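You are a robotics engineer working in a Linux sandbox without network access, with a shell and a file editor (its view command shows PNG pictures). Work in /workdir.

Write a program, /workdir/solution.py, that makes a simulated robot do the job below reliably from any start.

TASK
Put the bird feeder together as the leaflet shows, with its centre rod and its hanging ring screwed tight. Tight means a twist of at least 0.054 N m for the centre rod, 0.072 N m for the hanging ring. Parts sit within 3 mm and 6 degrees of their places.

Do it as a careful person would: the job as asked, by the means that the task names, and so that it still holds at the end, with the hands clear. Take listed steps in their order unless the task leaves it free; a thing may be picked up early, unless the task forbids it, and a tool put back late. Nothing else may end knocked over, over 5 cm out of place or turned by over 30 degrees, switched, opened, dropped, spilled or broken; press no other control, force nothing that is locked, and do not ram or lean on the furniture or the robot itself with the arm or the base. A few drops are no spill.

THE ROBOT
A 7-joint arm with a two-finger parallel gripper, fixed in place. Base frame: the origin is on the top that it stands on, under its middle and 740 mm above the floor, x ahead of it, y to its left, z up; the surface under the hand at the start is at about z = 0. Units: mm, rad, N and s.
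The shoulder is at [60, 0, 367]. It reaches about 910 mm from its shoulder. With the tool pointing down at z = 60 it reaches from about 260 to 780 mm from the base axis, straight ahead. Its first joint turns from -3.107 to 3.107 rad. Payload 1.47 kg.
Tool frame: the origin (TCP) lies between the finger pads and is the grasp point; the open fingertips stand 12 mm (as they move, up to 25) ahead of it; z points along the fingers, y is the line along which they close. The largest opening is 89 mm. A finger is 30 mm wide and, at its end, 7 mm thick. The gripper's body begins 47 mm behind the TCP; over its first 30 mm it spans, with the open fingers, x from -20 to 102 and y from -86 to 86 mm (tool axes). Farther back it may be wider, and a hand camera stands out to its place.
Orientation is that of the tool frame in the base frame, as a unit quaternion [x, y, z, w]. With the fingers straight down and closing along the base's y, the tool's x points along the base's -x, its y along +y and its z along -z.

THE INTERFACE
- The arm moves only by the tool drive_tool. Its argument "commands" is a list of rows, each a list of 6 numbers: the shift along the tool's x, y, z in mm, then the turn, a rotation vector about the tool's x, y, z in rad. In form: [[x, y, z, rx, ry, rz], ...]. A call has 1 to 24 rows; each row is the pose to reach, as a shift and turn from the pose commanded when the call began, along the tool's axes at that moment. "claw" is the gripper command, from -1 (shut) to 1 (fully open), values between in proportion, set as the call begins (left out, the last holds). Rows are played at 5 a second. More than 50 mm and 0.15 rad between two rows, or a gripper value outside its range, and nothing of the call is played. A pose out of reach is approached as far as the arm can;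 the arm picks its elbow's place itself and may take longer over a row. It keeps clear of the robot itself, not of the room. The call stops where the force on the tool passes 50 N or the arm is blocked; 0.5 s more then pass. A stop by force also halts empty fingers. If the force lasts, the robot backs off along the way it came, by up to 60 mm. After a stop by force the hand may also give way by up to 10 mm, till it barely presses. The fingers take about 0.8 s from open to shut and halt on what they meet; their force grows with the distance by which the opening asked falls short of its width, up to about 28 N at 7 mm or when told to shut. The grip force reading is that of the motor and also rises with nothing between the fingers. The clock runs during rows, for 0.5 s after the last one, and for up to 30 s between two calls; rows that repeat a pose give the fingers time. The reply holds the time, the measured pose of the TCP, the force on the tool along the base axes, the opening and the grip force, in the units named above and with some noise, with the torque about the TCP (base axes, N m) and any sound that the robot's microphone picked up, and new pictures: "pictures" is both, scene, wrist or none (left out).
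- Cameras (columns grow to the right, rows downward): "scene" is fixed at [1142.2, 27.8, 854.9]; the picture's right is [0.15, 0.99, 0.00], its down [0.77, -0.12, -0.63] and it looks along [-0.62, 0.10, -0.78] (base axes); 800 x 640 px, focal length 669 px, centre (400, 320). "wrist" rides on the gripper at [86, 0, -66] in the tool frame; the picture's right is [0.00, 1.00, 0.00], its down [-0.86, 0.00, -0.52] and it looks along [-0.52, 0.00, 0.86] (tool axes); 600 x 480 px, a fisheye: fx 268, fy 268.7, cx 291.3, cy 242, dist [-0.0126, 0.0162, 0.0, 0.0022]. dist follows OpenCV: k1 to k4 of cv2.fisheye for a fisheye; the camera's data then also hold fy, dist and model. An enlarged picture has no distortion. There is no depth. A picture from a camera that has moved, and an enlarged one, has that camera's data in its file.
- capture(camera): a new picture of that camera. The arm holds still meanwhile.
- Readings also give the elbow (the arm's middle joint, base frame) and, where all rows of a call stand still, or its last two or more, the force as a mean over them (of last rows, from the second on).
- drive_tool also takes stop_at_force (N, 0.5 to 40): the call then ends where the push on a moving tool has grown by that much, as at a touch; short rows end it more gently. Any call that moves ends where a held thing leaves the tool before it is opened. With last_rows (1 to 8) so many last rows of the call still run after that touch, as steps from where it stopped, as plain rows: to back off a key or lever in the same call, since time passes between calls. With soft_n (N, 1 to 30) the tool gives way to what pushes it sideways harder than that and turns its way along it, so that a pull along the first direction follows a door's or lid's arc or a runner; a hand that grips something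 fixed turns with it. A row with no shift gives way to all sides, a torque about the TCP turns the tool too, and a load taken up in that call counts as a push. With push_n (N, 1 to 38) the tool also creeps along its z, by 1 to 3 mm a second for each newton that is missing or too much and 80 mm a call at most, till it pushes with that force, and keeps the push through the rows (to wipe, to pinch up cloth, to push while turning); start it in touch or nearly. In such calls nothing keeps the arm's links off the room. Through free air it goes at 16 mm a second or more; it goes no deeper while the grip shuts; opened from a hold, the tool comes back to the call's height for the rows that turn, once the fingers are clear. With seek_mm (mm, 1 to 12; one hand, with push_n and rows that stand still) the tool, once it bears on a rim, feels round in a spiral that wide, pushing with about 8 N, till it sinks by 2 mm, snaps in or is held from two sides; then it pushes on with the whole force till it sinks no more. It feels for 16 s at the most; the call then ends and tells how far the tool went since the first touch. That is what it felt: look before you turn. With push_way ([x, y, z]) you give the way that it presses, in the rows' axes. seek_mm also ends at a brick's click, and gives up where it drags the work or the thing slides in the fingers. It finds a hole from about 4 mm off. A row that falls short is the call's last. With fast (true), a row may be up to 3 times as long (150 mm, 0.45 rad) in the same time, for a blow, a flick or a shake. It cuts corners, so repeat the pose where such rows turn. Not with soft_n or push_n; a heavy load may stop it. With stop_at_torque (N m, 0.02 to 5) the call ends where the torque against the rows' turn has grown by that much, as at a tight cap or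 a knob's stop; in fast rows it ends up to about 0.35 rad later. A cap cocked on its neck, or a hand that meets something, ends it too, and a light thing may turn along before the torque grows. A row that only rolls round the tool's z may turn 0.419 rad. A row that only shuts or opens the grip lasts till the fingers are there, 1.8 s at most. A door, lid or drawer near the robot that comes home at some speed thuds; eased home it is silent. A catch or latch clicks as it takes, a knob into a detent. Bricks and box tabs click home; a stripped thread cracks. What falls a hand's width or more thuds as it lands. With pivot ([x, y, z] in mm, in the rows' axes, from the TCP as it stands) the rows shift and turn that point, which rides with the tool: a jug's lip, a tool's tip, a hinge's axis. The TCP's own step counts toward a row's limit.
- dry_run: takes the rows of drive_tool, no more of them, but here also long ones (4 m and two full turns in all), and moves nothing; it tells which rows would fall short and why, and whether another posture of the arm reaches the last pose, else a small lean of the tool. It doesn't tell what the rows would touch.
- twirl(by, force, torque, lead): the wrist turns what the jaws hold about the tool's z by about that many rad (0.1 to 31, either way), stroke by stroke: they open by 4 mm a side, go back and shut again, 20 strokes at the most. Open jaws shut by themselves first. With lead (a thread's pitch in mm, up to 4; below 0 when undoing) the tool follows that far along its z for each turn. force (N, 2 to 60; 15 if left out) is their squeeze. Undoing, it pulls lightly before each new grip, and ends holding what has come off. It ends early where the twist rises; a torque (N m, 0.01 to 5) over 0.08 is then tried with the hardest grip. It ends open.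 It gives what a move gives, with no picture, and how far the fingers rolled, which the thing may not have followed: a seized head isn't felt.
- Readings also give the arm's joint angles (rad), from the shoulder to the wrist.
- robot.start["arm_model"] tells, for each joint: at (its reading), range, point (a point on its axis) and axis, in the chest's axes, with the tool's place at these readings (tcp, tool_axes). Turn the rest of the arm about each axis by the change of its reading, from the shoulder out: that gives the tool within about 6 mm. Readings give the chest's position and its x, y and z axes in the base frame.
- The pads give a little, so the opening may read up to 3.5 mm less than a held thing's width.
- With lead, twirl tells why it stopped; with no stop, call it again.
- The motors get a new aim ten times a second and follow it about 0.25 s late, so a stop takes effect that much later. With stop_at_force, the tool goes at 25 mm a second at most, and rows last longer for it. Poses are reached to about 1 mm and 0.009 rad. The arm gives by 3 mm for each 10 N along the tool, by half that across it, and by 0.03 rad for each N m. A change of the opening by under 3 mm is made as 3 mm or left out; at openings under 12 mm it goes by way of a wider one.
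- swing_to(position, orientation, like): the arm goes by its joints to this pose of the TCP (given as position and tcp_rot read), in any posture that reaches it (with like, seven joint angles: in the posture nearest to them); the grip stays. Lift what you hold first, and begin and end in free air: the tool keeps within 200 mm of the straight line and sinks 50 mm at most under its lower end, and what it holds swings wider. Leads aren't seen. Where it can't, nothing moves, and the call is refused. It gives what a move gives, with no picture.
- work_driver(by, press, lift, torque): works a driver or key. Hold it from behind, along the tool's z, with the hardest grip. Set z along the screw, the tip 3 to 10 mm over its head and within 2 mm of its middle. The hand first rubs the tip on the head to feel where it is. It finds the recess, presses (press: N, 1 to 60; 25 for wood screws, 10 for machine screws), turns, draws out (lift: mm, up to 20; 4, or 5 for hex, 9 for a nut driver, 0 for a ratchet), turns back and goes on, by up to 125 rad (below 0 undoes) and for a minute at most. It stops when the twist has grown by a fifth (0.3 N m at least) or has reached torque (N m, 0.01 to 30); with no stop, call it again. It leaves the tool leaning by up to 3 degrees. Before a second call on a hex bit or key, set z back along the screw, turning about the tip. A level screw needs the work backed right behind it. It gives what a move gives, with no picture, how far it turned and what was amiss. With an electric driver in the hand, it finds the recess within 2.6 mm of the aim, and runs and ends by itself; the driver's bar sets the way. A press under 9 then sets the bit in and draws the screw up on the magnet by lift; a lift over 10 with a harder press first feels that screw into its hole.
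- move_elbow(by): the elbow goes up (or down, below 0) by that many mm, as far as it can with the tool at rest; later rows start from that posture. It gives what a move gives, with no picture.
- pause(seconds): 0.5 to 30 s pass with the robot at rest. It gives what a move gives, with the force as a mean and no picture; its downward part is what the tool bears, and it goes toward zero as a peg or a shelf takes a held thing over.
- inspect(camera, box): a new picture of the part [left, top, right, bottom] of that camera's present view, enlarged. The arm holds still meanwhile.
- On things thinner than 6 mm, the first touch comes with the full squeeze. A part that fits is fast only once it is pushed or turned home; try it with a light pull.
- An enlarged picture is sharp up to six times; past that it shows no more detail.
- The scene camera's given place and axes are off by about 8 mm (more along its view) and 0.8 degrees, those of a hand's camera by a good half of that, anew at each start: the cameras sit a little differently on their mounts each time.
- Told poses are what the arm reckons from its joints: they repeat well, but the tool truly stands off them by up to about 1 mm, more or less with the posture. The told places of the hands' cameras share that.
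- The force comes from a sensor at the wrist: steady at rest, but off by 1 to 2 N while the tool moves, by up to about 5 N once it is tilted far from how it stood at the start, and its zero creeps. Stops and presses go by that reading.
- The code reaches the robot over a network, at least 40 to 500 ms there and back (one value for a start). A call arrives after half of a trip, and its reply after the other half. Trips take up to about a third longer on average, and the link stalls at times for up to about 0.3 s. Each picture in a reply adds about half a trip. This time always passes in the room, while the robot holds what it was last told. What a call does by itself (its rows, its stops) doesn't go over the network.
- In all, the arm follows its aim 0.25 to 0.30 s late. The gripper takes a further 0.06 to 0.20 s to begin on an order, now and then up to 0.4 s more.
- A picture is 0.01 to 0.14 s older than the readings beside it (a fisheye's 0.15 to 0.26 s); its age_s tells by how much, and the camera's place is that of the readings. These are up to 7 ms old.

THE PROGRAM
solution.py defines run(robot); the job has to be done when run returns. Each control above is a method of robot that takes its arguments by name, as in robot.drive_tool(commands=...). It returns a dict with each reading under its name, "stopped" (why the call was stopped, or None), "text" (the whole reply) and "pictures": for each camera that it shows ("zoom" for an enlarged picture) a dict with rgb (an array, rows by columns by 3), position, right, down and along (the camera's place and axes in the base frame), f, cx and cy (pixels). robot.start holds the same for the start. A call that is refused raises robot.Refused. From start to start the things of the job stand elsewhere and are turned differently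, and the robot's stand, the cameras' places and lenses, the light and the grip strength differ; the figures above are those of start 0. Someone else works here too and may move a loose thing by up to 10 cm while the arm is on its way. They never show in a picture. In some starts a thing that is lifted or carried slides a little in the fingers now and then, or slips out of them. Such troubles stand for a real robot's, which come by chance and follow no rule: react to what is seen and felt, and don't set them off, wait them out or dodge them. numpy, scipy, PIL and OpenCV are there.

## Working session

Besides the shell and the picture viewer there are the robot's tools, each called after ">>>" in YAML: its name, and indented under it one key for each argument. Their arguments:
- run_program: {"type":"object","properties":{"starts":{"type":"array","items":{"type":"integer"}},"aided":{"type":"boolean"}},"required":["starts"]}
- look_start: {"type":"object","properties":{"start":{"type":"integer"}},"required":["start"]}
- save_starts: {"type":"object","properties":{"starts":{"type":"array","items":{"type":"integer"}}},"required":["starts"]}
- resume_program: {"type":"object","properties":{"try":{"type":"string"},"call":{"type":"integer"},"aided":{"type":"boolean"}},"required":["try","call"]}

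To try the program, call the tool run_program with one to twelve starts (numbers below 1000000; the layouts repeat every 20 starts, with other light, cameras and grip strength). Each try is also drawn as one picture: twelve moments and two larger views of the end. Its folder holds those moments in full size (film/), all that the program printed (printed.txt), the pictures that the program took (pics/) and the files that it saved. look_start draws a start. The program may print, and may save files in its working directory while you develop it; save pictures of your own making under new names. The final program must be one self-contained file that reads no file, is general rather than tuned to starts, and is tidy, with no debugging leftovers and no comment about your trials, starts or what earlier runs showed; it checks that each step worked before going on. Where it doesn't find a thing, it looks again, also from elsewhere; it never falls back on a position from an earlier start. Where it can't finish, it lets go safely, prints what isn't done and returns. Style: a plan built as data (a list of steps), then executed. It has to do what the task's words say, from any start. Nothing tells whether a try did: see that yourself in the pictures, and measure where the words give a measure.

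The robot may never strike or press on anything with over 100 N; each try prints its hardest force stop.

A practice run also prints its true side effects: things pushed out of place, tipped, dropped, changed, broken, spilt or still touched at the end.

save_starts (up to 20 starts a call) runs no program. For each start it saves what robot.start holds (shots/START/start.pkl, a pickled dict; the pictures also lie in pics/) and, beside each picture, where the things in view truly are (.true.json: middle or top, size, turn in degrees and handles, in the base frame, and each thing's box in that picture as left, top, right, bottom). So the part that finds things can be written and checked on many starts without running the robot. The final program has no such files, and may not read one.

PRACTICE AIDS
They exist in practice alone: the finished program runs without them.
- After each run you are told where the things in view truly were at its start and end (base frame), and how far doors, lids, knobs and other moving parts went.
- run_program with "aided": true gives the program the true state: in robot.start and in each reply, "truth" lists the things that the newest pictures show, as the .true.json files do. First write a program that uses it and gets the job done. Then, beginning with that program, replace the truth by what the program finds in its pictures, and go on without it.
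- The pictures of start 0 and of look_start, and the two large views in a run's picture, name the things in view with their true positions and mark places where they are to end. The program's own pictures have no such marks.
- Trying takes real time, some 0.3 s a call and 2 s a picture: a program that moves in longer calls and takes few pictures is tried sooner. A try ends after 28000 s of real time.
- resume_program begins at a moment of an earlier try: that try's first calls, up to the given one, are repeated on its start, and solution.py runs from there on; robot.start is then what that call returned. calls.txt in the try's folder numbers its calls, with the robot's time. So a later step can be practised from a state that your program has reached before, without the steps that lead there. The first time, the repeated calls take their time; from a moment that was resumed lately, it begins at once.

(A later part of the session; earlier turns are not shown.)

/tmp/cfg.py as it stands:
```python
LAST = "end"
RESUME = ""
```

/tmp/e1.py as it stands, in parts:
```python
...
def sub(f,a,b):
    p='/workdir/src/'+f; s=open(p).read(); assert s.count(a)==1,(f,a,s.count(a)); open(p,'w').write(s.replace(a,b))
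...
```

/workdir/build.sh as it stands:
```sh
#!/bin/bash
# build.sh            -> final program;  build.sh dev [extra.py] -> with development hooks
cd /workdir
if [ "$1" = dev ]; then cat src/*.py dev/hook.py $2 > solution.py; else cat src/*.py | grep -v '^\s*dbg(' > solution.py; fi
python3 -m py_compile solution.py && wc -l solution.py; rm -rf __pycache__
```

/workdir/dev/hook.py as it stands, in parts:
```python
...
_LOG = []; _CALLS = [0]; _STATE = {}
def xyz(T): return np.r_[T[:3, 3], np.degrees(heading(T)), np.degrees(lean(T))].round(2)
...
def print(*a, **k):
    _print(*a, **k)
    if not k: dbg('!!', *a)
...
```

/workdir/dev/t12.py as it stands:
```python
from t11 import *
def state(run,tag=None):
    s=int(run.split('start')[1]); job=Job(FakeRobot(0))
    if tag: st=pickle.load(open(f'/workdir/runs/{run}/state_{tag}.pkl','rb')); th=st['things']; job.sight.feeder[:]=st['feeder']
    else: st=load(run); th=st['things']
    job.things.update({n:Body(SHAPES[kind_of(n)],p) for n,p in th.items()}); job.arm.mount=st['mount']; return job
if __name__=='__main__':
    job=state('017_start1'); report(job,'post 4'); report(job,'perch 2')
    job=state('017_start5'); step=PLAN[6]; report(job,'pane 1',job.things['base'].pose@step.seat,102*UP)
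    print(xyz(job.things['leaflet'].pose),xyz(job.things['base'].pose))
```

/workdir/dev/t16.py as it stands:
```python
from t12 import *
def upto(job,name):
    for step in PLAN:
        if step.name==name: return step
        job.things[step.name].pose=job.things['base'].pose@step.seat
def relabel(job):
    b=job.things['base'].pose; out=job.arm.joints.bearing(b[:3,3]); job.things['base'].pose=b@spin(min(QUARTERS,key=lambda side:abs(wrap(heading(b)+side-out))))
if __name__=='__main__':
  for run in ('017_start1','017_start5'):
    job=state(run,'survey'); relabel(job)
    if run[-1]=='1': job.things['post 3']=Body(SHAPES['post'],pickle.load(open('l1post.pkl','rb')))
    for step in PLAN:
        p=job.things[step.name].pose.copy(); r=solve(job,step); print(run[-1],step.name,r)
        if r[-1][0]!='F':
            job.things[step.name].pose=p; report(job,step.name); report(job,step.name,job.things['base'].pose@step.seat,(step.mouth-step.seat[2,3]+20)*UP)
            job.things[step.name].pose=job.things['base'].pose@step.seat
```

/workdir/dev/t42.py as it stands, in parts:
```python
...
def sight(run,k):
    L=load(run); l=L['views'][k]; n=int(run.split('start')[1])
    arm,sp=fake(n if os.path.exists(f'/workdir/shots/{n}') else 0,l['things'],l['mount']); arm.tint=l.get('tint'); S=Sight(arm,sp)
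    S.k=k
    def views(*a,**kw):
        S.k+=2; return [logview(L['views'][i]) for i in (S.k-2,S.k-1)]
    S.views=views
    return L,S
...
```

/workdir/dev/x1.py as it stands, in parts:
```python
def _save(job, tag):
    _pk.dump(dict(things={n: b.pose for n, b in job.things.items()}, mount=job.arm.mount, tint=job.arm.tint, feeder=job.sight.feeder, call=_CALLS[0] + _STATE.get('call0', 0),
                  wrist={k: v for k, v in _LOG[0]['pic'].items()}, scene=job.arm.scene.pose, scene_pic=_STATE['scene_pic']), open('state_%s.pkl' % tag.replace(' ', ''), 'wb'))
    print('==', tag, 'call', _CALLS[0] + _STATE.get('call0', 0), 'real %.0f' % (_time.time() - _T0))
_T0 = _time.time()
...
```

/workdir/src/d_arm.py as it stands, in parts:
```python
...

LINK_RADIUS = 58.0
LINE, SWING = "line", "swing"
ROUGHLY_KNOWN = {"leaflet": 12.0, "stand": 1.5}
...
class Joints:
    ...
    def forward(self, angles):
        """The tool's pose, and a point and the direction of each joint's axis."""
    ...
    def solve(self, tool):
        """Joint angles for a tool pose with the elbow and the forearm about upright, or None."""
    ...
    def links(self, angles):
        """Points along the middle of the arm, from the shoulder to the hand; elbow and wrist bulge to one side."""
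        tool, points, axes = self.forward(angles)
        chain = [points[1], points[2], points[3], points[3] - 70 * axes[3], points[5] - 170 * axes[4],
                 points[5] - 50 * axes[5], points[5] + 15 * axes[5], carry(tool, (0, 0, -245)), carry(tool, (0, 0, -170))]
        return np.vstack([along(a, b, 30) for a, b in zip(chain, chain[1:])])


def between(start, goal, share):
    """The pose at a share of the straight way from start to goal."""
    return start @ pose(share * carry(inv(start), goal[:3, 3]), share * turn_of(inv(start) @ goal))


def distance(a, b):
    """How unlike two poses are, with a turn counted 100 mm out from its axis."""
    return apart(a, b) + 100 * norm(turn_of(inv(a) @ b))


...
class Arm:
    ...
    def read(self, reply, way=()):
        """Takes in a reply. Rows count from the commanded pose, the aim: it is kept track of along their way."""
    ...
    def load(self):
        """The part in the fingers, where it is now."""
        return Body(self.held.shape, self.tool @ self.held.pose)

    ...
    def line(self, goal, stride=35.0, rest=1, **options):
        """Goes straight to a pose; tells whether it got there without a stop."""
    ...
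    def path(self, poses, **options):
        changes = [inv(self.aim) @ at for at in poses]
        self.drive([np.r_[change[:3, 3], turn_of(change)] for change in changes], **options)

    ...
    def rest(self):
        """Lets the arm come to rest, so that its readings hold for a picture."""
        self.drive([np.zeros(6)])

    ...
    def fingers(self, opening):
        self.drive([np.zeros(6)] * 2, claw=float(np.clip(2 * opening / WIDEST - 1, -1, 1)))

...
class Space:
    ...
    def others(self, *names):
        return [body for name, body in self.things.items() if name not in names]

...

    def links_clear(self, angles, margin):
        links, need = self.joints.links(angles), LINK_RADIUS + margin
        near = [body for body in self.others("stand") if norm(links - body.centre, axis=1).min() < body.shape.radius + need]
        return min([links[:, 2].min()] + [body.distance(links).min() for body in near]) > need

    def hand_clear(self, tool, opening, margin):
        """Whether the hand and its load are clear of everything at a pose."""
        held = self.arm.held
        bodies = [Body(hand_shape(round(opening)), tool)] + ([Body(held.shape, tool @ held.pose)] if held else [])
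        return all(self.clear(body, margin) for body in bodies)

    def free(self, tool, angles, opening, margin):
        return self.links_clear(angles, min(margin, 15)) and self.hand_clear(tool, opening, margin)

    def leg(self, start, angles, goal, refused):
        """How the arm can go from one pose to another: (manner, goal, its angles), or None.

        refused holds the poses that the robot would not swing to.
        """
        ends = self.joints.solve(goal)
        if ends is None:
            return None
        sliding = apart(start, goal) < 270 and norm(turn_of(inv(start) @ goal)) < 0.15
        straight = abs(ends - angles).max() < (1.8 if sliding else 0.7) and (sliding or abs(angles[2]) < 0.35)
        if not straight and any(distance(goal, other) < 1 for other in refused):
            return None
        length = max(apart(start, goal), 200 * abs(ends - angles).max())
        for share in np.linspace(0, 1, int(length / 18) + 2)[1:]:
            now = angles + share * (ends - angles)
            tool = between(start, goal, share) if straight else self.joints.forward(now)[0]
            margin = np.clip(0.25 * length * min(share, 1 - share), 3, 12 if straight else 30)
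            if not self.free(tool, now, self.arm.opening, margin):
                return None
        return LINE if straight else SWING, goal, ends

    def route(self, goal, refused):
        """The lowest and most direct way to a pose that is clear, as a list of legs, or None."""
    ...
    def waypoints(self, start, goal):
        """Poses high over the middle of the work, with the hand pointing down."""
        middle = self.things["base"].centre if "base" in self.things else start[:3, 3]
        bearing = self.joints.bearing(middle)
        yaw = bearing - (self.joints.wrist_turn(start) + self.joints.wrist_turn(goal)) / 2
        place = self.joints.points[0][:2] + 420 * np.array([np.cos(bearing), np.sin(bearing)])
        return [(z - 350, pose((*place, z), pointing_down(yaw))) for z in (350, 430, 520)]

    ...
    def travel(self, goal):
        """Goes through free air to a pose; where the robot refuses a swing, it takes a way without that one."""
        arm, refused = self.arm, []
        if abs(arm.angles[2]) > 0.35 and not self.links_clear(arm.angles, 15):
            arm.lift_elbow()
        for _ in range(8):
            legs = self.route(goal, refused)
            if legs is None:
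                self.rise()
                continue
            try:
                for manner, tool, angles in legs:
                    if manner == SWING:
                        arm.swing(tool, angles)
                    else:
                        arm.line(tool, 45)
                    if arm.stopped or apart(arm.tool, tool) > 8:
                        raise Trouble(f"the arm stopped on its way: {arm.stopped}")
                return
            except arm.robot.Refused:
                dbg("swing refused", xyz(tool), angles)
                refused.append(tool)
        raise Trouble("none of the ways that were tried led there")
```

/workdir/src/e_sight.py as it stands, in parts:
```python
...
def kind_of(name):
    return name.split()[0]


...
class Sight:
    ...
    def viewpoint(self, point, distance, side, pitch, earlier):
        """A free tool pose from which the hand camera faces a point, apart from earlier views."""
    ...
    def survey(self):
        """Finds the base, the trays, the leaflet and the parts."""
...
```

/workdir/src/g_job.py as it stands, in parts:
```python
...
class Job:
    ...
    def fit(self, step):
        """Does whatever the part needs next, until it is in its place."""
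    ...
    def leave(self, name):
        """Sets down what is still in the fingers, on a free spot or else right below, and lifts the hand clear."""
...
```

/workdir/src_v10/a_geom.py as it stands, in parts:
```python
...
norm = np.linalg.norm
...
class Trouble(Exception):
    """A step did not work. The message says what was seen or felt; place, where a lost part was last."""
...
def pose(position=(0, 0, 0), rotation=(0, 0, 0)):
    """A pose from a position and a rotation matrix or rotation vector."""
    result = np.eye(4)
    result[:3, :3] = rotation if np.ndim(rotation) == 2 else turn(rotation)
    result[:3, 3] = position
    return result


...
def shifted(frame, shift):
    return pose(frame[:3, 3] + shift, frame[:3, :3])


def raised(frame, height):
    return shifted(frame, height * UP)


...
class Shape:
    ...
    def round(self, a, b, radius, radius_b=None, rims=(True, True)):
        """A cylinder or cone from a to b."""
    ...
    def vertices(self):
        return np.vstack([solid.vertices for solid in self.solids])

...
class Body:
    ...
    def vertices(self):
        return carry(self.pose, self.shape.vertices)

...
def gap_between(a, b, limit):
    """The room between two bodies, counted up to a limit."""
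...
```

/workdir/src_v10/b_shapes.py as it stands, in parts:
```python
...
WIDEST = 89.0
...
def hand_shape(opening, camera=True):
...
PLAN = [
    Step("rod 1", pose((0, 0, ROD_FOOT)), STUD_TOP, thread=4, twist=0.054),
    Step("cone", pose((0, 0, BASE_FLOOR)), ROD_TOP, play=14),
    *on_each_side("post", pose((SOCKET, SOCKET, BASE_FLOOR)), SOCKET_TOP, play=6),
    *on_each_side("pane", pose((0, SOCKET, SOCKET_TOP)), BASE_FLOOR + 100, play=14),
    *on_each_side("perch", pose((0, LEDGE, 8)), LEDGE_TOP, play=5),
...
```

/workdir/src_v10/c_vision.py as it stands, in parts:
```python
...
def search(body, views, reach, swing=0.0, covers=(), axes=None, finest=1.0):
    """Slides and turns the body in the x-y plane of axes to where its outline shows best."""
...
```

```bash
cd /workdir; cat > dev/x3.py <<'E'

# practice only: some parts are let go in the air after their lift, to try the recoveries
_pick = Job.pick
_SETS = (("rod 1", "post 2", "pane 1", "perch 1"), ("cone", "pane 2", "pane 4", "perch 2"), ("cone", "post 1", "pane 1", "frame", "roof"))
def _drops(job):
    if 'rng' not in _STATE:
        _STATE['rng'] = np.random.default_rng(int(abs(job.things['base'].pose[0, 3]) * 100))
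        _STATE['drops'] = set(_SETS[_STATE['rng'].integers(3)]); _STATE['all'] = set(_STATE['drops']); print('drops', sorted(_STATE['drops']))
    return _STATE['drops']
def _let_fall(self, step):
    _pick(self, step)
    if step.name in _drops(self) and self.arm.held:
        _STATE['drops'].remove(step.name); arm, rng = self.arm, _STATE['rng']
        for _ in range(6):
            goal = shifted(arm.tool, np.r_[rng.uniform(-18, 18, 2), rng.uniform(5, 55)])
            if self.space.hand_clear(goal, arm.opening, 4) and arm.joints.solve(goal) is not None:
                arm.line(goal, 8, stop_at_force=12); break
        place = arm.load.centre; low = arm.load.vertices[:, 2].min(); arm.held = None; print("LET FALL", step.name, place.round(), 'from %.0f' % low)
        arm.fingers(min(arm.opening + 12, WIDEST)); arm.rest(); arm.fingers(0)
        raise Trouble("let fall", place)
Job.pick = _let_fall
_withdraw = Job.withdraw
def _timed(self):
    if _time.process_time() > _STATE['until']: raise TimeoutError()
    _withdraw(self)
Job.withdraw = _timed
def dev_main(robot):
    job = Job(robot); _STATE['until'] = 1e9
    job.survey(); _STATE['scene_pic'] = _LOG[job.arm.scene.index]['pic']; _save(job, 'survey'); _drops(job)
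    last = max(k for k, step in enumerate(PLAN) if step.name in _STATE['all'] or kind_of(step.name) == 'pane')
    failed = []
    for step in PLAN[:last + 1]:
        kind = kind_of(step.name)
        if ('rod' in failed and kind in ('cone', 'frame', 'roof')) or ('post' in failed and kind in ('pane', 'frame', 'roof')): continue
        _STATE['until'] = _time.process_time() + 330
        try:
            job.fit(step); _save(job, step.name)
        except (Trouble, TimeoutError):
            print('FAILED', step.name); failed.append(kind); _STATE['until'] = 1e9; job.leave(step.name)
    print('failed', failed)
E
sed -i "s/    print('==', tag, 'call'/    dbg('==', tag, 'call'/" dev/x1.py
printf 'LAST = "end"\nRESUME = ""\n' > /tmp/cfg.py; ./build.sh dev "dev/x1.py dev/x3.py /tmp/cfg.py"; df -h /workdir | tail -1
```

```text
2359 solution.py
/dev/vda        252G   31G   51G  38% /
```

>>> run_program:
  starts: [220,221,223,224,225,226,228,229,230]

```text
start 220: the simulator could not run this start; take another

start 221: the simulator could not run this start; take another

start 223: the simulator could not run this start; take another

start 224: the simulator could not run this start; take another

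start 225: the simulator could not run this start; take another

start 226: the simulator could not run this start; take another

start 228: the simulator could not run this start; take another

start 229: the simulator could not run this start; take another

start 230: the program ran to its end; ended at 21 s after 9 calls; force stops 0; side effects: none; picture: runs/035_start230/film.png
truly, at the start (base frame, mm): feeder base middle [558.0, 88.0, 13.0], turned 130.0 degrees; seed cone middle [800.0, 39.0, 21.0], turned 134.0 degrees; grooved post middle [500.0, 326.0, 54.0], turned 134.0 degrees; clear pane middle [228.0, 298.0, 44.0], turned 134.0 degrees; perch middle [324.0, 198.0, 25.0], turned 134.0 degrees; grooved post middle [466.0, 361.0, 54.0], turned 134.0 degrees; clear pane middle [262.0, 330.0, 44.0], turned 134.0 degrees; perch middle [358.0, 231.0, 25.0], turned 134.0 degrees; grooved post middle [433.0, 395.0, 54.0], turned 134.0 degrees; clear pane middle [296.0, 363.0, 44.0], turned 134.0 degrees; perch middle [392.0, 264.0, 25.0], turned 134.0 degrees; grooved post middle [400.0, 430.0, 54.0], turned 134.0 degrees; clear pane middle [330.0, 396.0, 44.0], turned 134.0 degrees; perch middle [449.0, 435.0, 25.0], turned -40.0 degrees; top frame middle [888.0, -59.0, 16.0], turned 134.0 degrees; copper roof middle [713.0, -87.0, 24.0], turned 134.0 degrees
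truly, at the end (base frame, mm): feeder base middle [558.0, 88.0, 13.0], turned 130.0 degrees; seed cone middle [800.0, 39.0, 21.0], turned 134.0 degrees; grooved post middle [500.0, 326.0, 54.0], turned 134.0 degrees; clear pane middle [228.0, 298.0, 44.0], turned 134.0 degrees; perch middle [324.0, 198.0, 25.0], turned 134.0 degrees; grooved post middle [466.0, 361.0, 54.0], turned 134.0 degrees; clear pane middle [262.0, 330.0, 44.0], turned 134.0 degrees; perch middle [358.0, 231.0, 25.0], turned 134.0 degrees; grooved post middle [433.0, 395.0, 54.0], turned 134.0 degrees; clear pane middle [296.0, 363.0, 44.0], turned 134.0 degrees; perch middle [392.0, 264.0, 25.0], turned 134.0 degrees; grooved post middle [400.0, 430.0, 54.0], turned 134.0 degrees; clear pane middle [330.0, 396.0, 44.0], turned 134.0 degrees; perch middle [449.0, 435.0, 25.0], turned -40.0 degrees; top frame middle [888.0, -59.0, 16.0], turned 134.0 degrees; copper roof middle [713.0, -87.0, 24.0], turned 134.0 degrees
looking round: there is no clear way for the arm
looking round: there is no clear way for the arm
looking round: there is no clear way for the arm
Traceback (most recent call last):
  File "solution.py", line 2291, in run
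    (dev_main if 'dev_main' in globals() else _run)(_Robot(robot))
    ~~~~~~~~~~~~~~~~~~~~~~~~~~~~~~~~~~~~~~~~~~~~~~~^^^^^^^^^^^^^^^
  File "solution.py", line 2346, in dev_main
    job.survey(); _STATE['scene_pic'] = _LOG[job.arm.scene.index]['pic']; _save(job, 'survey'); _drops(job)
    ~~~~~~~~~~^^
  File "solution.py", line 2195, in survey
    raise Trouble("the things of the job were not found")
<run_path>.Trouble: the things of the job were not found
calls 9 pictures 4 real 48 s cpu 13 s MB 206
```

```bash
cd /workdir; ls runs | grep 035; cd runs/035_start230; cat dbg.log | head -30 | cut -c1-200; cat calls.log | cut -c1-260; free -m; ps aux --sort=-rss | head -5 | cut -c1-150; df -h /workdir /tmp | cat
```

```text
035_start220
035_start221
035_start223
035_start224
035_start225
035_start226
035_start228
035_start229
035_start230
#2 p1 recognise 0.69 [568.   101.6    0.    39.12   0.  ] ['0.76', '0.94', '0.67']
#3 p1 !! looking round: there is no clear way for the arm
#5 p2 recognise 0.69 [568.   101.6    0.    39.12   0.  ] ['0.76', '0.87', '0.66']
#6 p2 !! looking round: there is no clear way for the arm
#8 p3 recognise 0.69 [568.   101.6    0.    39.12   0.  ] ['0.76', '0.89', '0.67']
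#9 p3 !! looking round: there is no clear way for the arm
Traceback (most recent call last):
  File "solution.py", line 2291, in run
    (dev_main if 'dev_main' in globals() else _run)(_Robot(robot))
    ~~~~~~~~~~~~~~~~~~~~~~~~~~~~~~~~~~~~~~~~~~~~~~~^^^^^^^^^^^^^^^
  File "solution.py", line 2346, in dev_main
    job.survey(); _STATE['scene_pic'] = _LOG[job.arm.scene.index]['pic']; _save(job, 'survey'); _drops(job)
    ~~~~~~~~~~^^
  File "solution.py", line 2195, in survey
    raise Trouble("the things of the job were not found")
<run_path>.Trouble: the things of the job were not found
#9 p3 !! calls 9 pictures 4 real 48 s cpu 13 s MB 206
1 drive_tool {} 5 [ -0.   -0.2 -99.7  -0.    0.    0. ] -> 1.7 [499.6, 7.2, 419.9] f [-0.2, -0.1, 0.0] m [0.02, -0.02, 0.0] gap 88.8 q [-1.54  0.67  1.96  1.88 -0.61  1.55 -2.62] ['mean force: [-0.38, -0.14, 0.27]'] 1.6s
2 capture {'camera': 'scene'} pic 1
3 move_elbow {'by': 250} 0  -> 7.5 [499.6, 7.1, 419.7] f [-0.1, 0.0, -0.1] m [0.0, -0.01, 0.0] gap 88.8 q [-1.96  0.29  2.12  1.92 -0.25  1.39 -2.91] ['out of reach, approached as far as the arm can: row 1'] 4.0s
4 drive_tool {} 3 [-0.  -0.  -0.3 -0.   0.   0. ] -> 8.9 [499.6, 7.1, 419.7] f [-0.1, 0.1, -0.1] m [-0.01, -0.01, 0.0] gap 88.8 q [-1.96  0.29  2.12  1.92 -0.25  1.39 -2.91] ['mean force: [-0.1, -0.01, 0.02]'] 1.2s
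5 capture {'camera': 'scene'} pic 2
6 move_elbow {'by': 250} 0  -> 14.2 [499.6, 7.4, 419.9] f [0.1, 0.1, 0.1] m [-0.01, 0.01, 0.0] gap 88.8 q [-2.26  0.2   2.36  1.92 -0.14  1.36 -3.  ] ['out of reach, approached as far as the arm can: row 1'] 3.9s
7 drive_tool {} 3 [-0.  -0.  -0.1 -0.   0.   0. ] -> 15.6 [499.7, 7.3, 420.0] f [-0.2, -0.1, -0.1] m [0.01, -0.03, 0.0] gap 88.8 q [-2.26  0.2   2.35  1.92 -0.14  1.36 -3.  ] ['mean force: [-0.02, -0.03, -0.01]'] 1.1s
8 capture {'camera': 'scene'} pic 3
9 move_elbow {'by': 250} 0  -> 21.4 [499.7, 7.3, 420.0] f [-0.2, -0.1, 0.1] m [0.02, -0.03, 0.0] gap 88.8 q [-2.26  0.2   2.35  1.92 -0.14  1.36 -3.  ] ['out of reach, approached as far as the arm can: row 1'] 4.3s
               total        used        free      shared  buff/cache   available
Mem:            3987         335        3703          13         143        3651
Swap:              0           0           0
USER       PID %CPU %MEM    VSZ   RSS TTY      STAT START   TIME COMMAND
root         1  0.4  0.3  67400 15692 ?        S<Ll  2026   8:22 /process_api --firecracker-init --addr 0.0.0.0:2024 --max-ws-buffer-size 32768 --bloc
agent     6911  0.0  0.1   7112  4220 ?        R    01:28   0:00 ps aux --sort=-rss
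agent      447  0.0  0.0   6224  3776 ?        Ss    2026   0:01 bash /dev/fd/3
Filesystem      Size  Used Avail Use% Mounted on
/dev/vda        252G   32G   50G  40% /
/dev/vda        252G   32G   50G  40% /
```

View /workdir/runs/035_start230/film.png

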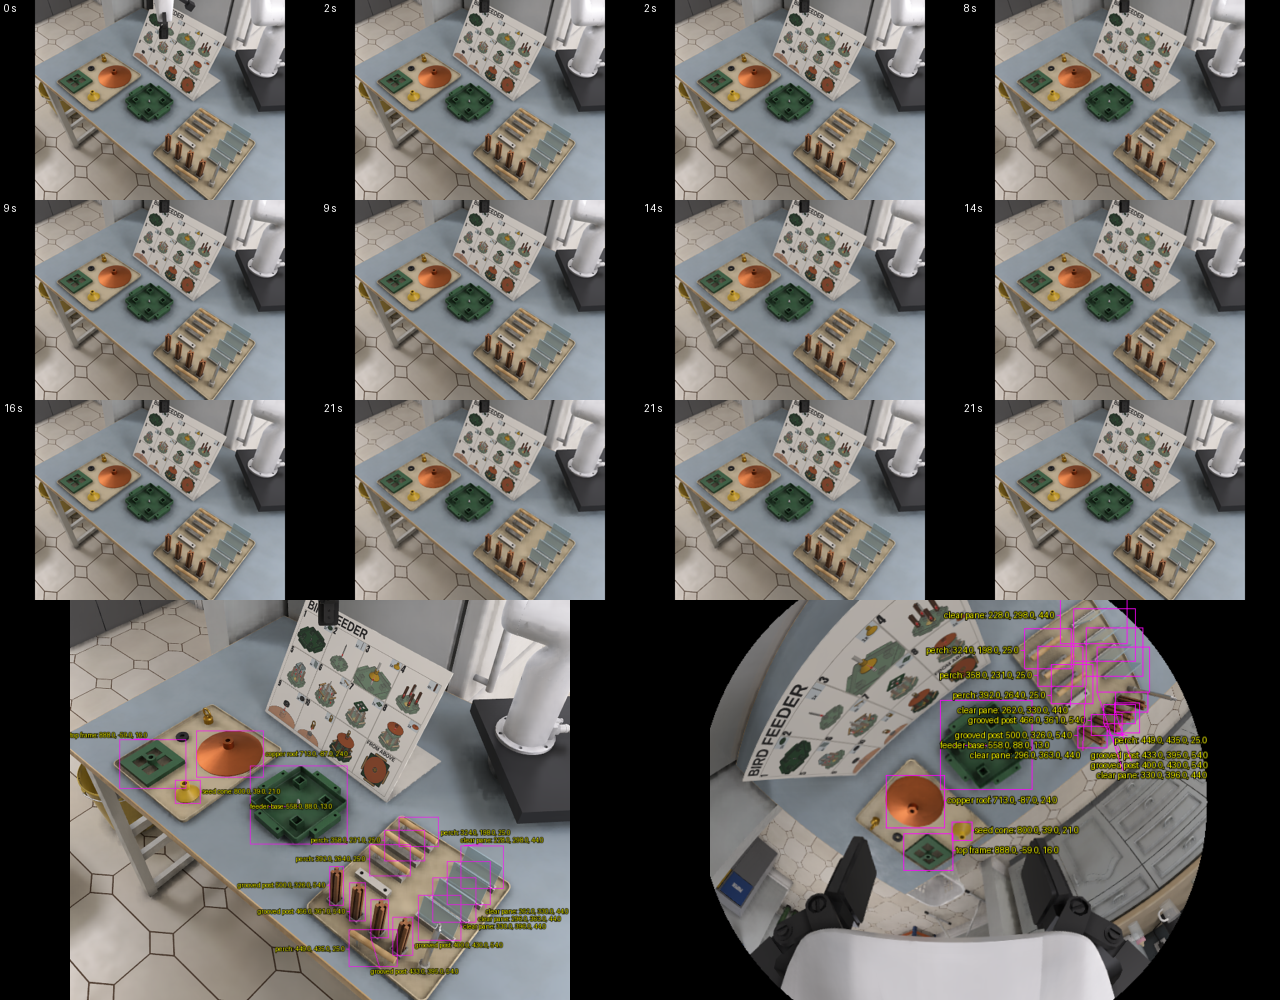

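```bash
cd /workdir/runs; for r in 035_start22*; do echo "== $r: $(ls $r | tr '\n' ' ')"; done; ls /tmp | head -50
```

```text
== 035_start220: calls.log dbg.log log.stream pics printed.txt solution.py state_cone.pkl state_post1.pkl state_post2.pkl state_post3.pkl state_rod1.pkl state_survey.pkl 
== 035_start221: calls.log dbg.log log.stream pics printed.txt solution.py state_cone.pkl state_post1.pkl state_rod1.pkl state_survey.pkl 
== 035_start223: calls.log dbg.log log.stream pics printed.txt solution.py state_cone.pkl state_pane1.pkl state_pane2.pkl state_pane3.pkl state_post1.pkl state_post2.pkl state_post3.pkl state_post4.pkl state_rod1.pkl state_survey.pkl 
== 035_start224: calls.log dbg.log log.stream pics printed.txt solution.py state_post1.pkl state_survey.pkl 
== 035_start225: calls.log dbg.log log.stream pics printed.txt solution.py state_cone.pkl state_pane1.pkl state_pane2.pkl state_post1.pkl state_post2.pkl state_post3.pkl state_post4.pkl state_rod1.pkl state_survey.pkl 
== 035_start226: calls.log dbg.log log.stream pics printed.txt solution.py state_cone.pkl state_post1.pkl state_post2.pkl state_post3.pkl state_post4.pkl state_rod1.pkl state_survey.pkl 
== 035_start228: calls.log dbg.log log.stream pics printed.txt solution.py state_cone.pkl state_pane1.pkl state_post1.pkl state_post2.pkl state_post3.pkl state_post4.pkl state_rod1.pkl state_survey.pkl 
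== 035_start229: calls.log dbg.log log.stream pics printed.txt solution.py state_cone.pkl state_post1.pkl state_rod1.pkl state_survey.pkl 
a
a.txt
a1.txt
a5.txt
b
b.txt
bash_jobs.1000
bash_tool_d8933499-85f0-4fea-81eb-5f53c8b77a45
cfg.py
e1.py
e2.py
e20.py
e3.py
e4.py
e40.py
e5.py
e6.py
e7.py
e90.py
e91.py
e92.py
e93.py
e94.py
line_io_timeout_responses
obs.pkl
rows.pkl
t27_12_new.txt
t27_12_old.txt
t27_13_new.txt
t27_13_old.txt
unused.py
```

```bash
cd /workdir/runs; for r in 035_start22*; do echo "=========== $r  last write $(stat -c %y $r/calls.log | cut -c12-19)  calls $(wc -l < $r/calls.log)"; grep -E "!!|==|plan " $r/dbg.log | grep -v "== " | cut -c1-120 | awk '!/plan .* final/' | head -40; tail -2 $r/calls.log | cut -c1-200; done
```

```text
=========== 035_start220  last write 00:48:51  calls 317
#26 p9 !! drops ['pane 1', 'perch 1', 'post 2', 'rod 1']
#35 p10 !! LET FALL rod 1 [289. 379. 127.] from 47
#38 p10 !! rod 1: let fall
#172 p35 !! LET FALL post 2 [400. 293. 127.] from 77
#175 p35 !! post 2: let fall
#191 p40 !! post 2: no grip is in reach
#225 p49 !! post 3: no grip is in reach
#257 p58 !! post 4: no grip is in reach
#272 p63 !! post 4: no grip is in reach
#305 p74 !! post 4: no grip is in reach
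316 drive_tool {'claw': 1.0} 2 [0. 0. 0. 0. 0. 0.] -> 917.4 [312.0, 289.9, 287.5] f [0.3, 0.0, -0.6] m [0.01, 0.05, 0.02] gap 88.7 q [ 0.85 -0.41 -0.02  2.64  0.09  0.67 -0.3 ] ['mean force: [0.3, 0.1
317 inspect {'camera': 'wrist', 'box': [118, 51, 456, 389]} pic 78
=========== 035_start221  last write 00:48:50  calls 270
#26 p9 !! drops ['pane 1', 'perch 1', 'post 2', 'rod 1']
#35 p10 !! LET FALL rod 1 [353. 405. 127.] from 47
#38 p10 !! rod 1: let fall
#173 p35 !! LET FALL post 2 [482. 292. 112.] from 62
#176 p35 !! post 2: let fall
#200 p43 !! post 2: the part was not found
#228 p52 !! post 2: the part is not where it was seen
#252 p60 !! post 2: the part was not found
269 drive_tool {'claw': 1.0} 2 [0. 0. 0. 0. 0. 0.] -> 852.2 [605.0, 4.9, 288.3] f [0.2, 0.4, -0.6] m [-0.1, 0.04, -0.02] gap 88.9 q [ 0.14  0.19 -0.06  1.97 -0.26  0.86  1.16] ['mean force: [0.19, 0.4
270 inspect {'camera': 'wrist', 'box': [158, 93, 427, 362]} pic 66
=========== 035_start223  last write 00:49:02  calls 411
#27 p9 !! drops ['cone', 'pane 2', 'pane 4', 'perch 2']
#108 p20 !! LET FALL cone [814.  55.  50.] from 33
#111 p20 !! cone: let fall
#263 p61 !! LET FALL pane 2 [290. 349. 103.] from 63
#266 p61 !! pane 2: let fall
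#281 p66 plan pane 2 None grip 16 [317.29 376.96  40.39  45.12]
#318 p75 !! pane 2: no grip is in reach
#353 p85 !! pane 3: no grip is in reach
#388 p95 !! pane 4: no grip is in reach
#399 p99 !! pane 4: the part does not show in its place
410 drive_tool {'claw': 1.0} 2 [0. 0. 0. 0. 0. 0.] -> 1005.6 [349.1, 357.2, 286.3] f [0.1, -0.3, 0.4] m [0.02, 0.0, -0.01] gap 88.7 q [ 0.97 -0.07 -0.16  2.29  0.28  0.81 -1.19] ['mean force: [0.08, -
411 inspect {'camera': 'wrist', 'box': [155, 96, 418, 360]} pic 103
=========== 035_start224  last write 00:45:13  calls 164
#26 p9 !! drops ['pane 1', 'perch 1', 'post 2', 'rod 1']
#35 p10 !! LET FALL rod 1 [285. 395. 132.] from 52
#38 p10 !! rod 1: let fall
#71 p21 !! rod 1: no grip is in reach
#95 p29 !! FAILED rod 1
#125 p36 !! LET FALL post 2 [389. 297. 109.] from 59
#128 p36 !! post 2: let fall
#143 p41 !! post 2: no grip is in reach
#147 p42 !! post 2: the part is not where it was seen
#164 p47 !! post 2: no grip is in reach
163 drive_tool {'claw': 1.0} 2 [0. 0. 0. 0. 0. 0.] -> 663.3 [380.2, 275.5, 185.0] f [-0.1, 0.2, -1.0] m [-0.01, 0.0, -0.01] gap 88.4 q [ 0.82  0.08 -0.11  2.4   0.01  0.66  1.36] ['mean force: [-0.13,
164 inspect {'camera': 'wrist', 'box': [224, 171, 360, 307]} pic 47
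=========== 035_start225  last write 00:47:44  calls 361
#26 p9 !! drops ['cone', 'pane 2', 'pane 4', 'perch 2']
#110 p20 !! LET FALL cone [ 390. -172.   51.] from 34
#113 p20 !! cone: let fall
#232 p52 plan pane 1 base grip 6 [736.23 296.45  94.8   45.25]
#289 p68 !! LET FALL pane 2 [697. 341.  95.] from 55
#292 p68 !! pane 2: let fall
#326 p79 !! pane 2: no grip is in reach
#361 p89 !! pane 3: no grip is in reach
#361 p89 !! pane 3: no grip is in reach
360 drive_tool {'claw': 1.0} 2 [0. 0. 0. 0. 0. 0.] -> 863.2 [699.8, 333.3, 130.6] f [0.3, 0.2, -0.3] m [-0.02, 0.05, 0.02] gap 88.8 q [ 0.49  1.28 -0.05  0.59  0.05  1.28  1.7 ] ['mean force: [0.28, 0
361 inspect {'camera': 'wrist', 'box': [194, 143, 376, 325]} pic 89
=========== 035_start226  last write 00:49:59  calls 334
#26 p9 !! drops ['cone', 'frame', 'pane 1', 'post 1', 'roof']
#104 p20 !! LET FALL cone [803. -55.  41.] from 24
#107 p20 !! cone: let fall
#149 p29 !! LET FALL post 1 [505. 234. 103.] from 53
#152 p29 !! post 1: let fall
#269 p60 !! LET FALL pane 1 [328. 312.  97.] from 57
#272 p60 !! pane 1: let fall
#309 p70 !! pane 1: the fingers closed on nothing
333 inspect {'camera': 'wrist', 'box': [116, 64, 464, 412]} pic 78
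334 drive_tool {'claw': -0.7078651685393258} 2 [0. 0. 0. 0. 0. 0.] -> 906.9 [745.5, -157.5, 288.2] f [0.0, 0.1, -0.8] m [-0.03, -0.05, 0.0] gap 13.1 q [-0.32  0.53  0.09  1.62  0.18  0.52 -0.42] ['mea
=========== 035_start228  last write 00:48:44  calls 333
#26 p9 !! drops ['cone', 'pane 2', 'pane 4', 'perch 2']
#41 p13 replan (True, 'base')
#114 p23 !! LET FALL cone [796. -19.  56.] from 39
#117 p23 !! cone: let fall
#270 p64 !! LET FALL pane 2 [303. 275. 108.] from 67
#273 p64 !! pane 2: let fall
#309 p74 !! pane 2: the fingers closed on nothing
332 drive_tool {'claw': 1.0} 2 [0. 0. 0. 0. 0. 0.] -> 855.4 [755.3, -149.9, 281.2] f [0.1, -0.4, 0.2] m [0.06, 0.0, 0.02] gap 88.7 q [-0.29  0.56  0.07  1.58  0.21  0.52 -0.45] ['mean force: [0.03, -0
333 inspect {'camera': 'wrist', 'box': [118, 64, 465, 411]} pic 82
=========== 035_start229  last write 00:49:01  calls 275
#26 p9 !! drops ['pane 1', 'perch 1', 'post 2', 'rod 1']
#35 p10 !! LET FALL rod 1 [815. 286. 131.] from 51
#38 p10 !! rod 1: let fall
#172 p35 !! LET FALL post 2 [715. 154. 102.] from 52
#175 p35 !! post 2: let fall
#199 p43 !! post 2: the part was not found
#227 p52 !! post 2: the part is not where it was seen
#251 p60 !! post 2: the part was not found
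#275 p68 !! post 2: the part was not found
#275 p68 !! FAILED post 2
274 drive_tool {'claw': 1.0} 2 [0. 0. 0. 0. 0. 0.] -> 893.5 [363.2, -102.3, 261.7] f [-0.1, -0.1, -0.5] m [0.03, -0.01, 0.01] gap 88.8 q [-0.3  -0.43 -0.03  2.66 -0.01  0.92 -0.72] ['mean force: [0.0,
275 inspect {'camera': 'wrist', 'box': [154, 84, 427, 358]} pic 68
```

```bash
cd /workdir; cd dev; cat > t93.py <<'E'
from t16 import *
job=state('035_start230')
L=load('035_start230')
print({n:xyz(b.pose).round() for n,b in job.things.items() if n in ('base','rack','tray','leaflet')})
J=job.arm.joints; sp=job.space
for q in ([-1.54,0.67,1.96,1.88,-0.61,1.55,-2.62],[-1.96,0.29,2.12,1.92,-0.25,1.39,-2.91],[-2.26,0.2,2.35,1.92,-0.14,1.36,-3.]):
    q=np.array(q); T=J.forward(q)[0]; links=J.links(q)
    print(xyz(T),{n:round(b.distance(links).min()-LINK_RADIUS) for n,b in job.things.items() if n in ('leaflet','mast','room')},'hand',gap_between(Body(hand_shape(89),T),job.things['leaflet'],200))
    job.arm.tool=T; job.arm.angles=q; job.arm.opening=89
    goal=job.sight.viewpoint(job.things['base'].centre,230,1.9,0,[]); e=J.solve(goal); print(' goal',xyz(goal),e)
    print(' route',sp.route(goal,[]) is not None)
    for g in [t for _,t in sp.waypoints(T,goal)]+[raised(T,h) for h in (50,110,180)]:
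        e=J.solve(g)
        if e is None: print('  none'); continue
        rows=[]
        for s in np.linspace(0,1,11):
            now=q+s*(e-q); t=J.forward(now)[0]; links=J.links(now)
            rows.append('%d/%d/%d'%(job.things['leaflet'].distance(links).min()-58,job.things['mast'].distance(links).min()-58,gap_between(Body(hand_shape(89),t),job.things['leaflet'],200)))
        print('  ',xyz(g)[:4].round(),e.round(1),*rows)
E
timeout 300 python3 t93.py 2>&1 | cut -c1-260; cd ../runs; for r in 02[5689]_start* 03[04]_start* 035_start*; do [ -f $r/calls.log ] && echo "$r $(sed -n 1p $r/calls.log | grep -o 'q \[[^]]*\]') $(grep -c move_elbow $r/calls.log)"; done | sort -k4 -g | awk '{print}' | cut -c1-90 | head -100
```

```text
{'rack': array([517., 335.,   0., 133.,   0.]), 'tray': array([790., -55.,   0., 133.,   0.]), 'leaflet': array([509., -55.,   0., 127.,   0.]), 'base': array([568., 102.,   0.,  39.,   0.])}
[ 500.53    7.41  421.39 -179.93  179.59] {'mast': 149, 'leaflet': 137, 'room': -47} hand 142.0776059928823
 goal [548.18 129.05 143.85 125.89 180.  ] [ 0.26  0.39 -0.    2.1  -0.    0.65 -1.94]
 route False
   [472.  82. 350. 156.] [ 0.2 -0.2  0.   2.2 -0.   1.2 -2.5] 137/148/142 137/148/127 137/148/117 137/148/107 137/148/99 137/148/95 137/148/93 137/148/95 137/147/99 137/134/108 137/128/115
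   [472.  82. 430. 156.] [ 0.2 -0.2  0.   2.  -0.   1.4 -2.5] 137/148/142 137/148/127 137/148/118 137/148/109 137/148/105 137/148/105 137/148/105 137/148/110 137/143/125 137/131/139 137/126/150
   [472.  82. 520. 156.] [ 0.2 -0.2  0.   1.6 -0.   1.6 -2.5] 137/148/142 137/148/130 137/148/121 137/148/117 137/148/114 137/148/128 137/148/149 137/148/171 137/148/200 137/138/200 137/132/200
  none
  none
  none
[497.61   7.02 417.72 179.74 179.54] {'mast': 149, 'leaflet': 137, 'room': -21} hand 139.39543412273903
 goal [548.18 129.05 143.85 125.89 180.  ] [ 0.26  0.39 -0.    2.1  -0.    0.65 -1.94]
 route False
   [472.  82. 350. 156.] [ 0.2 -0.2  0.   2.2 -0.   1.2 -2.5] 137/148/139 137/148/122 137/148/114 137/148/105 137/148/103 137/148/102 137/148/101 137/139/101 137/130/104 137/126/110 137/128/114
   [472.  82. 430. 156.] [ 0.2 -0.2  0.   2.  -0.   1.4 -2.5] 137/148/139 137/148/126 137/148/119 137/148/113 137/148/112 137/148/112 137/147/116 137/135/123 137/126/134 137/123/144 137/126/150
   [472.  82. 520. 156.] [ 0.2 -0.2  0.   1.6 -0.   1.6 -2.5] 137/148/139 137/148/128 137/148/126 137/148/123 137/148/132 137/148/146 137/148/165 137/144/200 137/135/200 137/131/200 137/132/200
  none
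  none
  none
[500.81   4.81 420.26 179.27 179.59] {'mast': 149, 'leaflet': 137, 'room': -6} hand 139.89245390735502
 goal [548.18 129.05 143.85 125.89 180.  ] [ 0.26  0.39 -0.    2.1  -0.    0.65 -1.94]
 route False
   [472.  82. 350. 156.] [ 0.2 -0.2  0.   2.2 -0.   1.2 -2.5] 137/148/139 137/148/127 137/148/115 137/148/110 137/148/104 137/148/101 137/141/102 137/131/104 137/125/107 137/124/111 137/128/114
   [472.  82. 430. 156.] [ 0.2 -0.2  0.   2.  -0.   1.4 -2.5] 137/148/139 137/148/129 137/148/119 137/148/117 137/148/115 137/148/113 137/137/119 137/127/126 137/121/137 137/121/145 137/126/150
   [472.  82. 520. 156.] [ 0.2 -0.2  0.   1.6 -0.   1.6 -2.5] 137/148/139 137/148/133 137/148/128 137/148/128 137/148/136 137/148/150 137/145/169 137/136/200 137/130/200 137/128/200 137/132/200
  none
  none
  none
025_start49 q [-1.74 -0.86  1.04  1.98  0.72  1.66  2.33] 0
025_start58 q [-1.78 -0.85  1.04  1.98  0.71  1.66  2.28] 0
028_start130 q [-1.68 -0.84  1.04  1.99  0.7   1.65  2.38] 0
026_start61 q [-1.77 -0.83  1.04  1.98  0.69  1.64  2.29] 0
034_start171 q [-1.73 -0.83  1.04  1.99  0.69  1.64  2.33] 0
028_start134 q [-1.01 -0.32  0.61  2.03  0.18  1.38  2.68] 0
030_start165 q [-1.06 -0.31  0.58  2.03  0.17  1.37  2.61] 0
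028_start137 q [-0.87 -0.29  0.51  2.03  0.14  1.37  2.73] 0
030_start150 q [-0.97 -0.29  0.53  2.03  0.15  1.37  2.65] 0
025_start21 q [-1.   -0.27  0.6   2.    0.15  1.37  2.69] 0
028_start131 q [-0.83 -0.27  0.38  2.03  0.1   1.36  2.65] 0
030_start164 q [-0.99 -0.27  0.45  2.02  0.12  1.36  2.57] 0
030_start162 q [-0.77 -0.24  0.1   2.03  0.03  1.36  2.46] 0
034_start162 q [-0.77 -0.24  0.1   2.03  0.03  1.35  2.46] 0
034_start181 q [-0.94 -0.22  0.51  1.98  0.11  1.36  2.68] 0
025_start46 q [-0.86 -0.2   0.24  1.98  0.05  1.36  2.5 ] 0
028_start136 q [-0.34 -0.   -0.09  1.78  0.    1.37  2.71] 0
028_start121 q [-0.02  0.01 -0.53  1.77  0.    1.37  2.59] 0
026_start70 q [ 0.12  0.01  0.41  1.77 -0.    1.37 -2.62] 0
028_start125 q [ 0.16  0.01  0.39  1.76 -0.    1.37 -2.59] 0
025_start41 q [ 0.18 -0.02 -0.4   1.79 -0.01  1.37  2.92] 0
025_start51 q [ 0.27  0.01  0.29  1.76 -0.    1.37 -2.58] 0
025_start52 q [ 0.42  0.02  0.24  1.75 -0.    1.37 -2.48] 0
035_start221 q [ 0.45  0.    0.15  1.77  0.    1.37 -2.54] 0
028_start120 q [-1.39  0.53  1.79  1.79 -0.51  1.49 -2.67] 0
029_start120 q [-1.39  0.53  1.79  1.79 -0.51  1.49 -2.67] 0
026_start79 q [-1.43  0.54  1.84  1.81 -0.52  1.5  -2.65] 0
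026_start76 q [ 0.58  0.02  0.13  1.75 -0.    1.37 -2.43] 0
030_start161 q [-1.54  0.59  1.9   1.85 -0.56  1.51 -2.69] 0
025_start23 q [-1.5   0.62  1.89  1.83 -0.59  1.53 -2.66] 1
028_start96 q [ 0.62  0.03  0.13  1.74 -0.    1.37 -2.38] 0
030_start151 q [-1.37  0.64  1.8   1.76 -0.62  1.55 -2.64] 0
026_start60 q [ 0.65 -0.08  0.12  1.87  0.01  1.36 -2.38] 0
029_start152 q [ 0.65 -0.12  0.11  1.9   0.01  1.35 -2.39] 0
030_start154 q [-1.42  0.65  1.8   1.75 -0.63  1.56 -2.69] 1
035_start226 q [-1.41  0.65  1.8   1.76 -0.63  1.56 -2.68] 0
025_start34 q [ 0.66 -0.09  0.12  1.87  0.01  1.36 -2.37] 0
035_start230 q [-1.54  0.67  1.96  1.88 -0.61  1.55 -2.62] 3
035_start220 q [ 0.72 -0.15  0.1   1.94  0.02  1.35 -2.32] 0
034_start193 q [ 0.74 -0.01  0.11  1.78  0.    1.37 -2.29] 0
034_start189 q [ 0.84  0.48  0.14  1.13 -0.06  1.53 -2.18] 0
034_start184 q [ 0.85 -0.48  0.1   2.23  0.05  1.4  -2.21] 0
028_start128 q [ 0.86 -0.26  0.11  2.04  0.03  1.36 -2.18] 0
029_start128 q [ 0.86 -0.26  0.11  2.04  0.03  1.36 -2.18] 0
025_start31 q [ 0.9  -0.48  0.1   2.23  0.05  1.39 -2.16] 0
028_start124 q [ 0.9  -0.44  0.11  2.19  0.05  1.38 -2.15] 0
030_start156 q [ 0.92 -0.15  0.11  1.94  0.02  1.36 -2.13] 0
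035_start228 q [ 0.92 -0.33  0.1   2.1   0.03  1.36 -2.14] 0
034_start185 q [ 0.96 -0.18  0.1   1.96  0.02  1.35 -2.09] 0
029_start145 q [ 0.99 -0.66  0.08  2.35  0.05  1.45 -2.1 ] 0
029_start153 q [ 0.99 -0.65 -0.41  2.29 -0.25  1.46 -2.46] 0
034_start188 q [ 0.99 -0.09  0.1   1.87  0.01  1.36 -2.05] 0
029_start140 q [ 1.    0.    0.11  1.77 -0.    1.37 -2.02] 0
029_start141 q [ 1.11 -0.34 -0.59  2.05 -0.19  1.38 -2.56] 0
029_start146 q [ 1.13 -0.32 -0.65  2.03 -0.2   1.38 -2.59] 0
029_start143 q [ 1.17 -0.46 -0.62  2.12 -0.27  1.41 -2.49] 1
026_start71 q [ 1.19 -0.58 -0.98  2.02 -0.48  1.49 -2.81] 0
034_start186 q [ 1.19 -0.53 -0.95  2.02 -0.43  1.46 -2.78] 1
035_start229 q [ 1.2  -0.51 -0.93  2.02 -0.4   1.45 -2.76] 0
030_start168 q [ 1.21 -0.56 -0.63  2.17 -0.32  1.44 -2.44] 1
026_start63 q [ 1.25 -0.64 -0.64  2.21 -0.36  1.47 -2.39] 1
026_start73 q [ 1.31 -0.7  -1.03  2.   -0.59  1.55 -2.72] 0
025_start45 q [ 1.34 -0.72 -1.    2.02 -0.59  1.56 -2.66] 0
025_start44 q [ 1.35 -0.71 -1.03  2.   -0.59  1.56 -2.68] 0
034_start180 q [ 1.36 -0.84 -0.99  2.04 -0.67  1.63 -2.62] 1
026_start68 q [ 1.37 -0.69 -1.02  2.01 -0.57  1.54 -2.66] 1
030_start157 q [ 1.37 -0.69 -1.02  2.   -0.58  1.55 -2.66] 0
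030_start159 q [ 1.44 -0.59 -0.99  2.01 -0.49  1.49 -2.57] 0
026_start69 q [ 1.45  0.95 -2.11  1.97  0.79  1.73  2.38] 0
028_start139 q [ 1.46 -0.56 -0.98  2.02 -0.46  1.47 -2.53] 0
030_start158 q [ 1.48 -0.69 -1.07  1.97 -0.59  1.55 -2.61] 1
034_start183 q [ 1.53 -0.55 -0.97  2.01 -0.45  1.47 -2.46] 1
026_start77 q [ 1.54 -0.6  -1.    2.01 -0.49  1.49 -2.46] 0
029_start149 q [ 1.58 -0.69 -1.03  2.   -0.57  1.54 -2.45] 0
035_start225 q [ 1.6  -0.61 -1.05  1.98 -0.53  1.51 -2.47] 0
026_start62 q [ 1.61 -0.72 -1.03  2.   -0.6   1.56 -2.42] 0
035_start223 q [ 1.61 -0.65 -0.99  2.02 -0.53  1.52 -2.39] 1
035_start224 q [ 1.64 -0.59 -1.    2.01 -0.49  1.49 -2.37] 0
029_start148 q [ 1.66 -0.55 -1.14  1.92 -0.5   1.49 -2.51] 0
```

```bash
cd /workdir; cat > /tmp/e41.py <<'E'
exec(open('/tmp/e1.py').read().split("sub('d_arm.py'")[0])
sub('d_arm.py','''    def links_clear(self, angles, margin):
        links, need = self.joints.links(angles), LINK_RADIUS + margin
        near = [body for body in self.others("stand") if norm(links - body.centre, axis=1).min() < body.shape.radius + need]
        return min([links[:, 2].min()] + [body.distance(links).min() for body in near]) > need
''','''    def link_gaps(self, angles):
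        """How far the links keep from the table and from each thing that is near them."""
        links, gaps = self.joints.links(angles), []
        for body in self.others("stand"):
            near = norm(links - body.centre, axis=1).min() < body.shape.radius + LINK_RADIUS + LINK_MARGIN
            gaps.append(body.distance(links).min() if near else np.inf)
        return np.array([links[:, 2].min(), *gaps]) - LINK_RADIUS

    def links_clear(self, angles, margin=LINK_MARGIN):
        return (self.link_gaps(angles) > margin).all()
''')
sub('d_arm.py','''LINK_RADIUS = 58.0
''','''LINK_RADIUS, LINK_MARGIN = 58.0, 15.0
''')
sub('d_arm.py','''    def free(self, tool, angles, opening, margin):
        return self.links_clear(angles, min(margin, 15)) and self.hand_clear(tool, opening, margin)
''','''    def free(self, tool, angles, opening, margin, link_margin=LINK_MARGIN):
        return self.links_clear(angles, np.minimum(margin, link_margin)) and self.hand_clear(tool, opening, margin)
''')
sub('d_arm.py','''        refused holds the poses that the robot would not swing to.
''','''        refused holds the poses that the robot would not swing to. From a twisted posture,
        in which the links may start out too near a thing, it is enough that they get no nearer.
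''')
sub('d_arm.py','''        straight = abs(ends - angles).max() < (1.8 if sliding else 0.7) and (sliding or abs(angles[2]) < 0.35)
''','''        straight = abs(ends - angles).max() < (1.8 if sliding else 0.7) and (sliding or not twisted(angles))
        link_margin = np.minimum(self.link_gaps(angles) - 1, LINK_MARGIN) if twisted(angles) else LINK_MARGIN
''')
sub('d_arm.py','''            if not self.free(tool, now, self.arm.opening, margin):''','''            if not self.free(tool, now, self.arm.opening, margin, link_margin):''')
sub('d_arm.py','''        if abs(arm.angles[2]) > 0.35 and not self.links_clear(arm.angles, 15):''','''        if twisted(arm.angles) and not self.links_clear(arm.angles):''')
sub('d_arm.py','''def between(start, goal, share):''','''def twisted(angles):
    """Whether the elbow stands out to one side."""
    return abs(angles[2]) > 0.35


def between(start, goal, share):''')
E
python3 /tmp/e41.py; cd dev; cat > t94.py <<'E'
from t16 import *
import re,os
def dbg(*a): pass
bad=0;n=0
for d in sorted(glob.glob('../runs/03[045]_start*')+glob.glob('../runs/02[569]_start*')):
    run=os.path.basename(d)
    if not os.path.exists(d+'/calls.log'): continue
    lines=open(d+'/calls.log').read().split('\n')[:9]
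    if not any('move_elbow' in l for l in lines) and not (abs(float(re.search(r'q \[([^]]*)\]',lines[0]).group(1).split()[2]))>1.5): continue
    job=state(run,'survey') if os.path.exists(d+'/state_survey.pkl') else state(run)
    J=job.arm.joints; sp=job.space; out=[]
    for l in [lines[0]]+[l for l in lines if 'move_elbow' in l][:1]:
        q=np.array(re.search(r'q \[([^]]*)\]',l).group(1).split(),float); T=J.forward(q)[0]
        job.arm.tool=T; job.arm.angles=q; job.arm.opening=89
        goal=job.sight.viewpoint(job.things['base'].centre,230,1.9*(-1 if q[6]>0 else 1),0,[]); r=sp.route(goal,[])
        out.append('gap %.0f legs %s'%(sp.link_gaps(q).min(),r and len(r)))
    print(run,*out,sep=' | ')
E
timeout 400 python3 t94.py 2>&1 | tail -30
```

```text
025_start23 | gap -14 legs 2 | gap 25 legs 1
026_start63 | gap -51 legs 1 | gap -1 legs 1
026_start68 | gap -33 legs 1 | gap 47 legs 1
026_start69 | gap 98 legs 1
026_start79 | gap 44 legs 1
029_start120 | gap 21 legs 1
029_start143 | gap -6 legs 1 | gap 5 legs 1
030_start151 | gap 66 legs 1
030_start154 | gap -27 legs 2 | gap 5 legs 1
030_start158 | gap -0 legs 1 | gap 100 legs 1
030_start161 | gap 25 legs 1
030_start168 | gap 12 legs 1 | gap 73 legs 1
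034_start180 | gap -2 legs 1 | gap 39 legs 1
034_start183 | gap -19 legs 1 | gap -0 legs 1
034_start186 | gap 13 legs 1 | gap 33 legs 1
035_start223 | gap -31 legs 1 | gap 29 legs 1
035_start226 | gap 28 legs 1
035_start230 | gap -47 legs None | gap -21 legs 1
```

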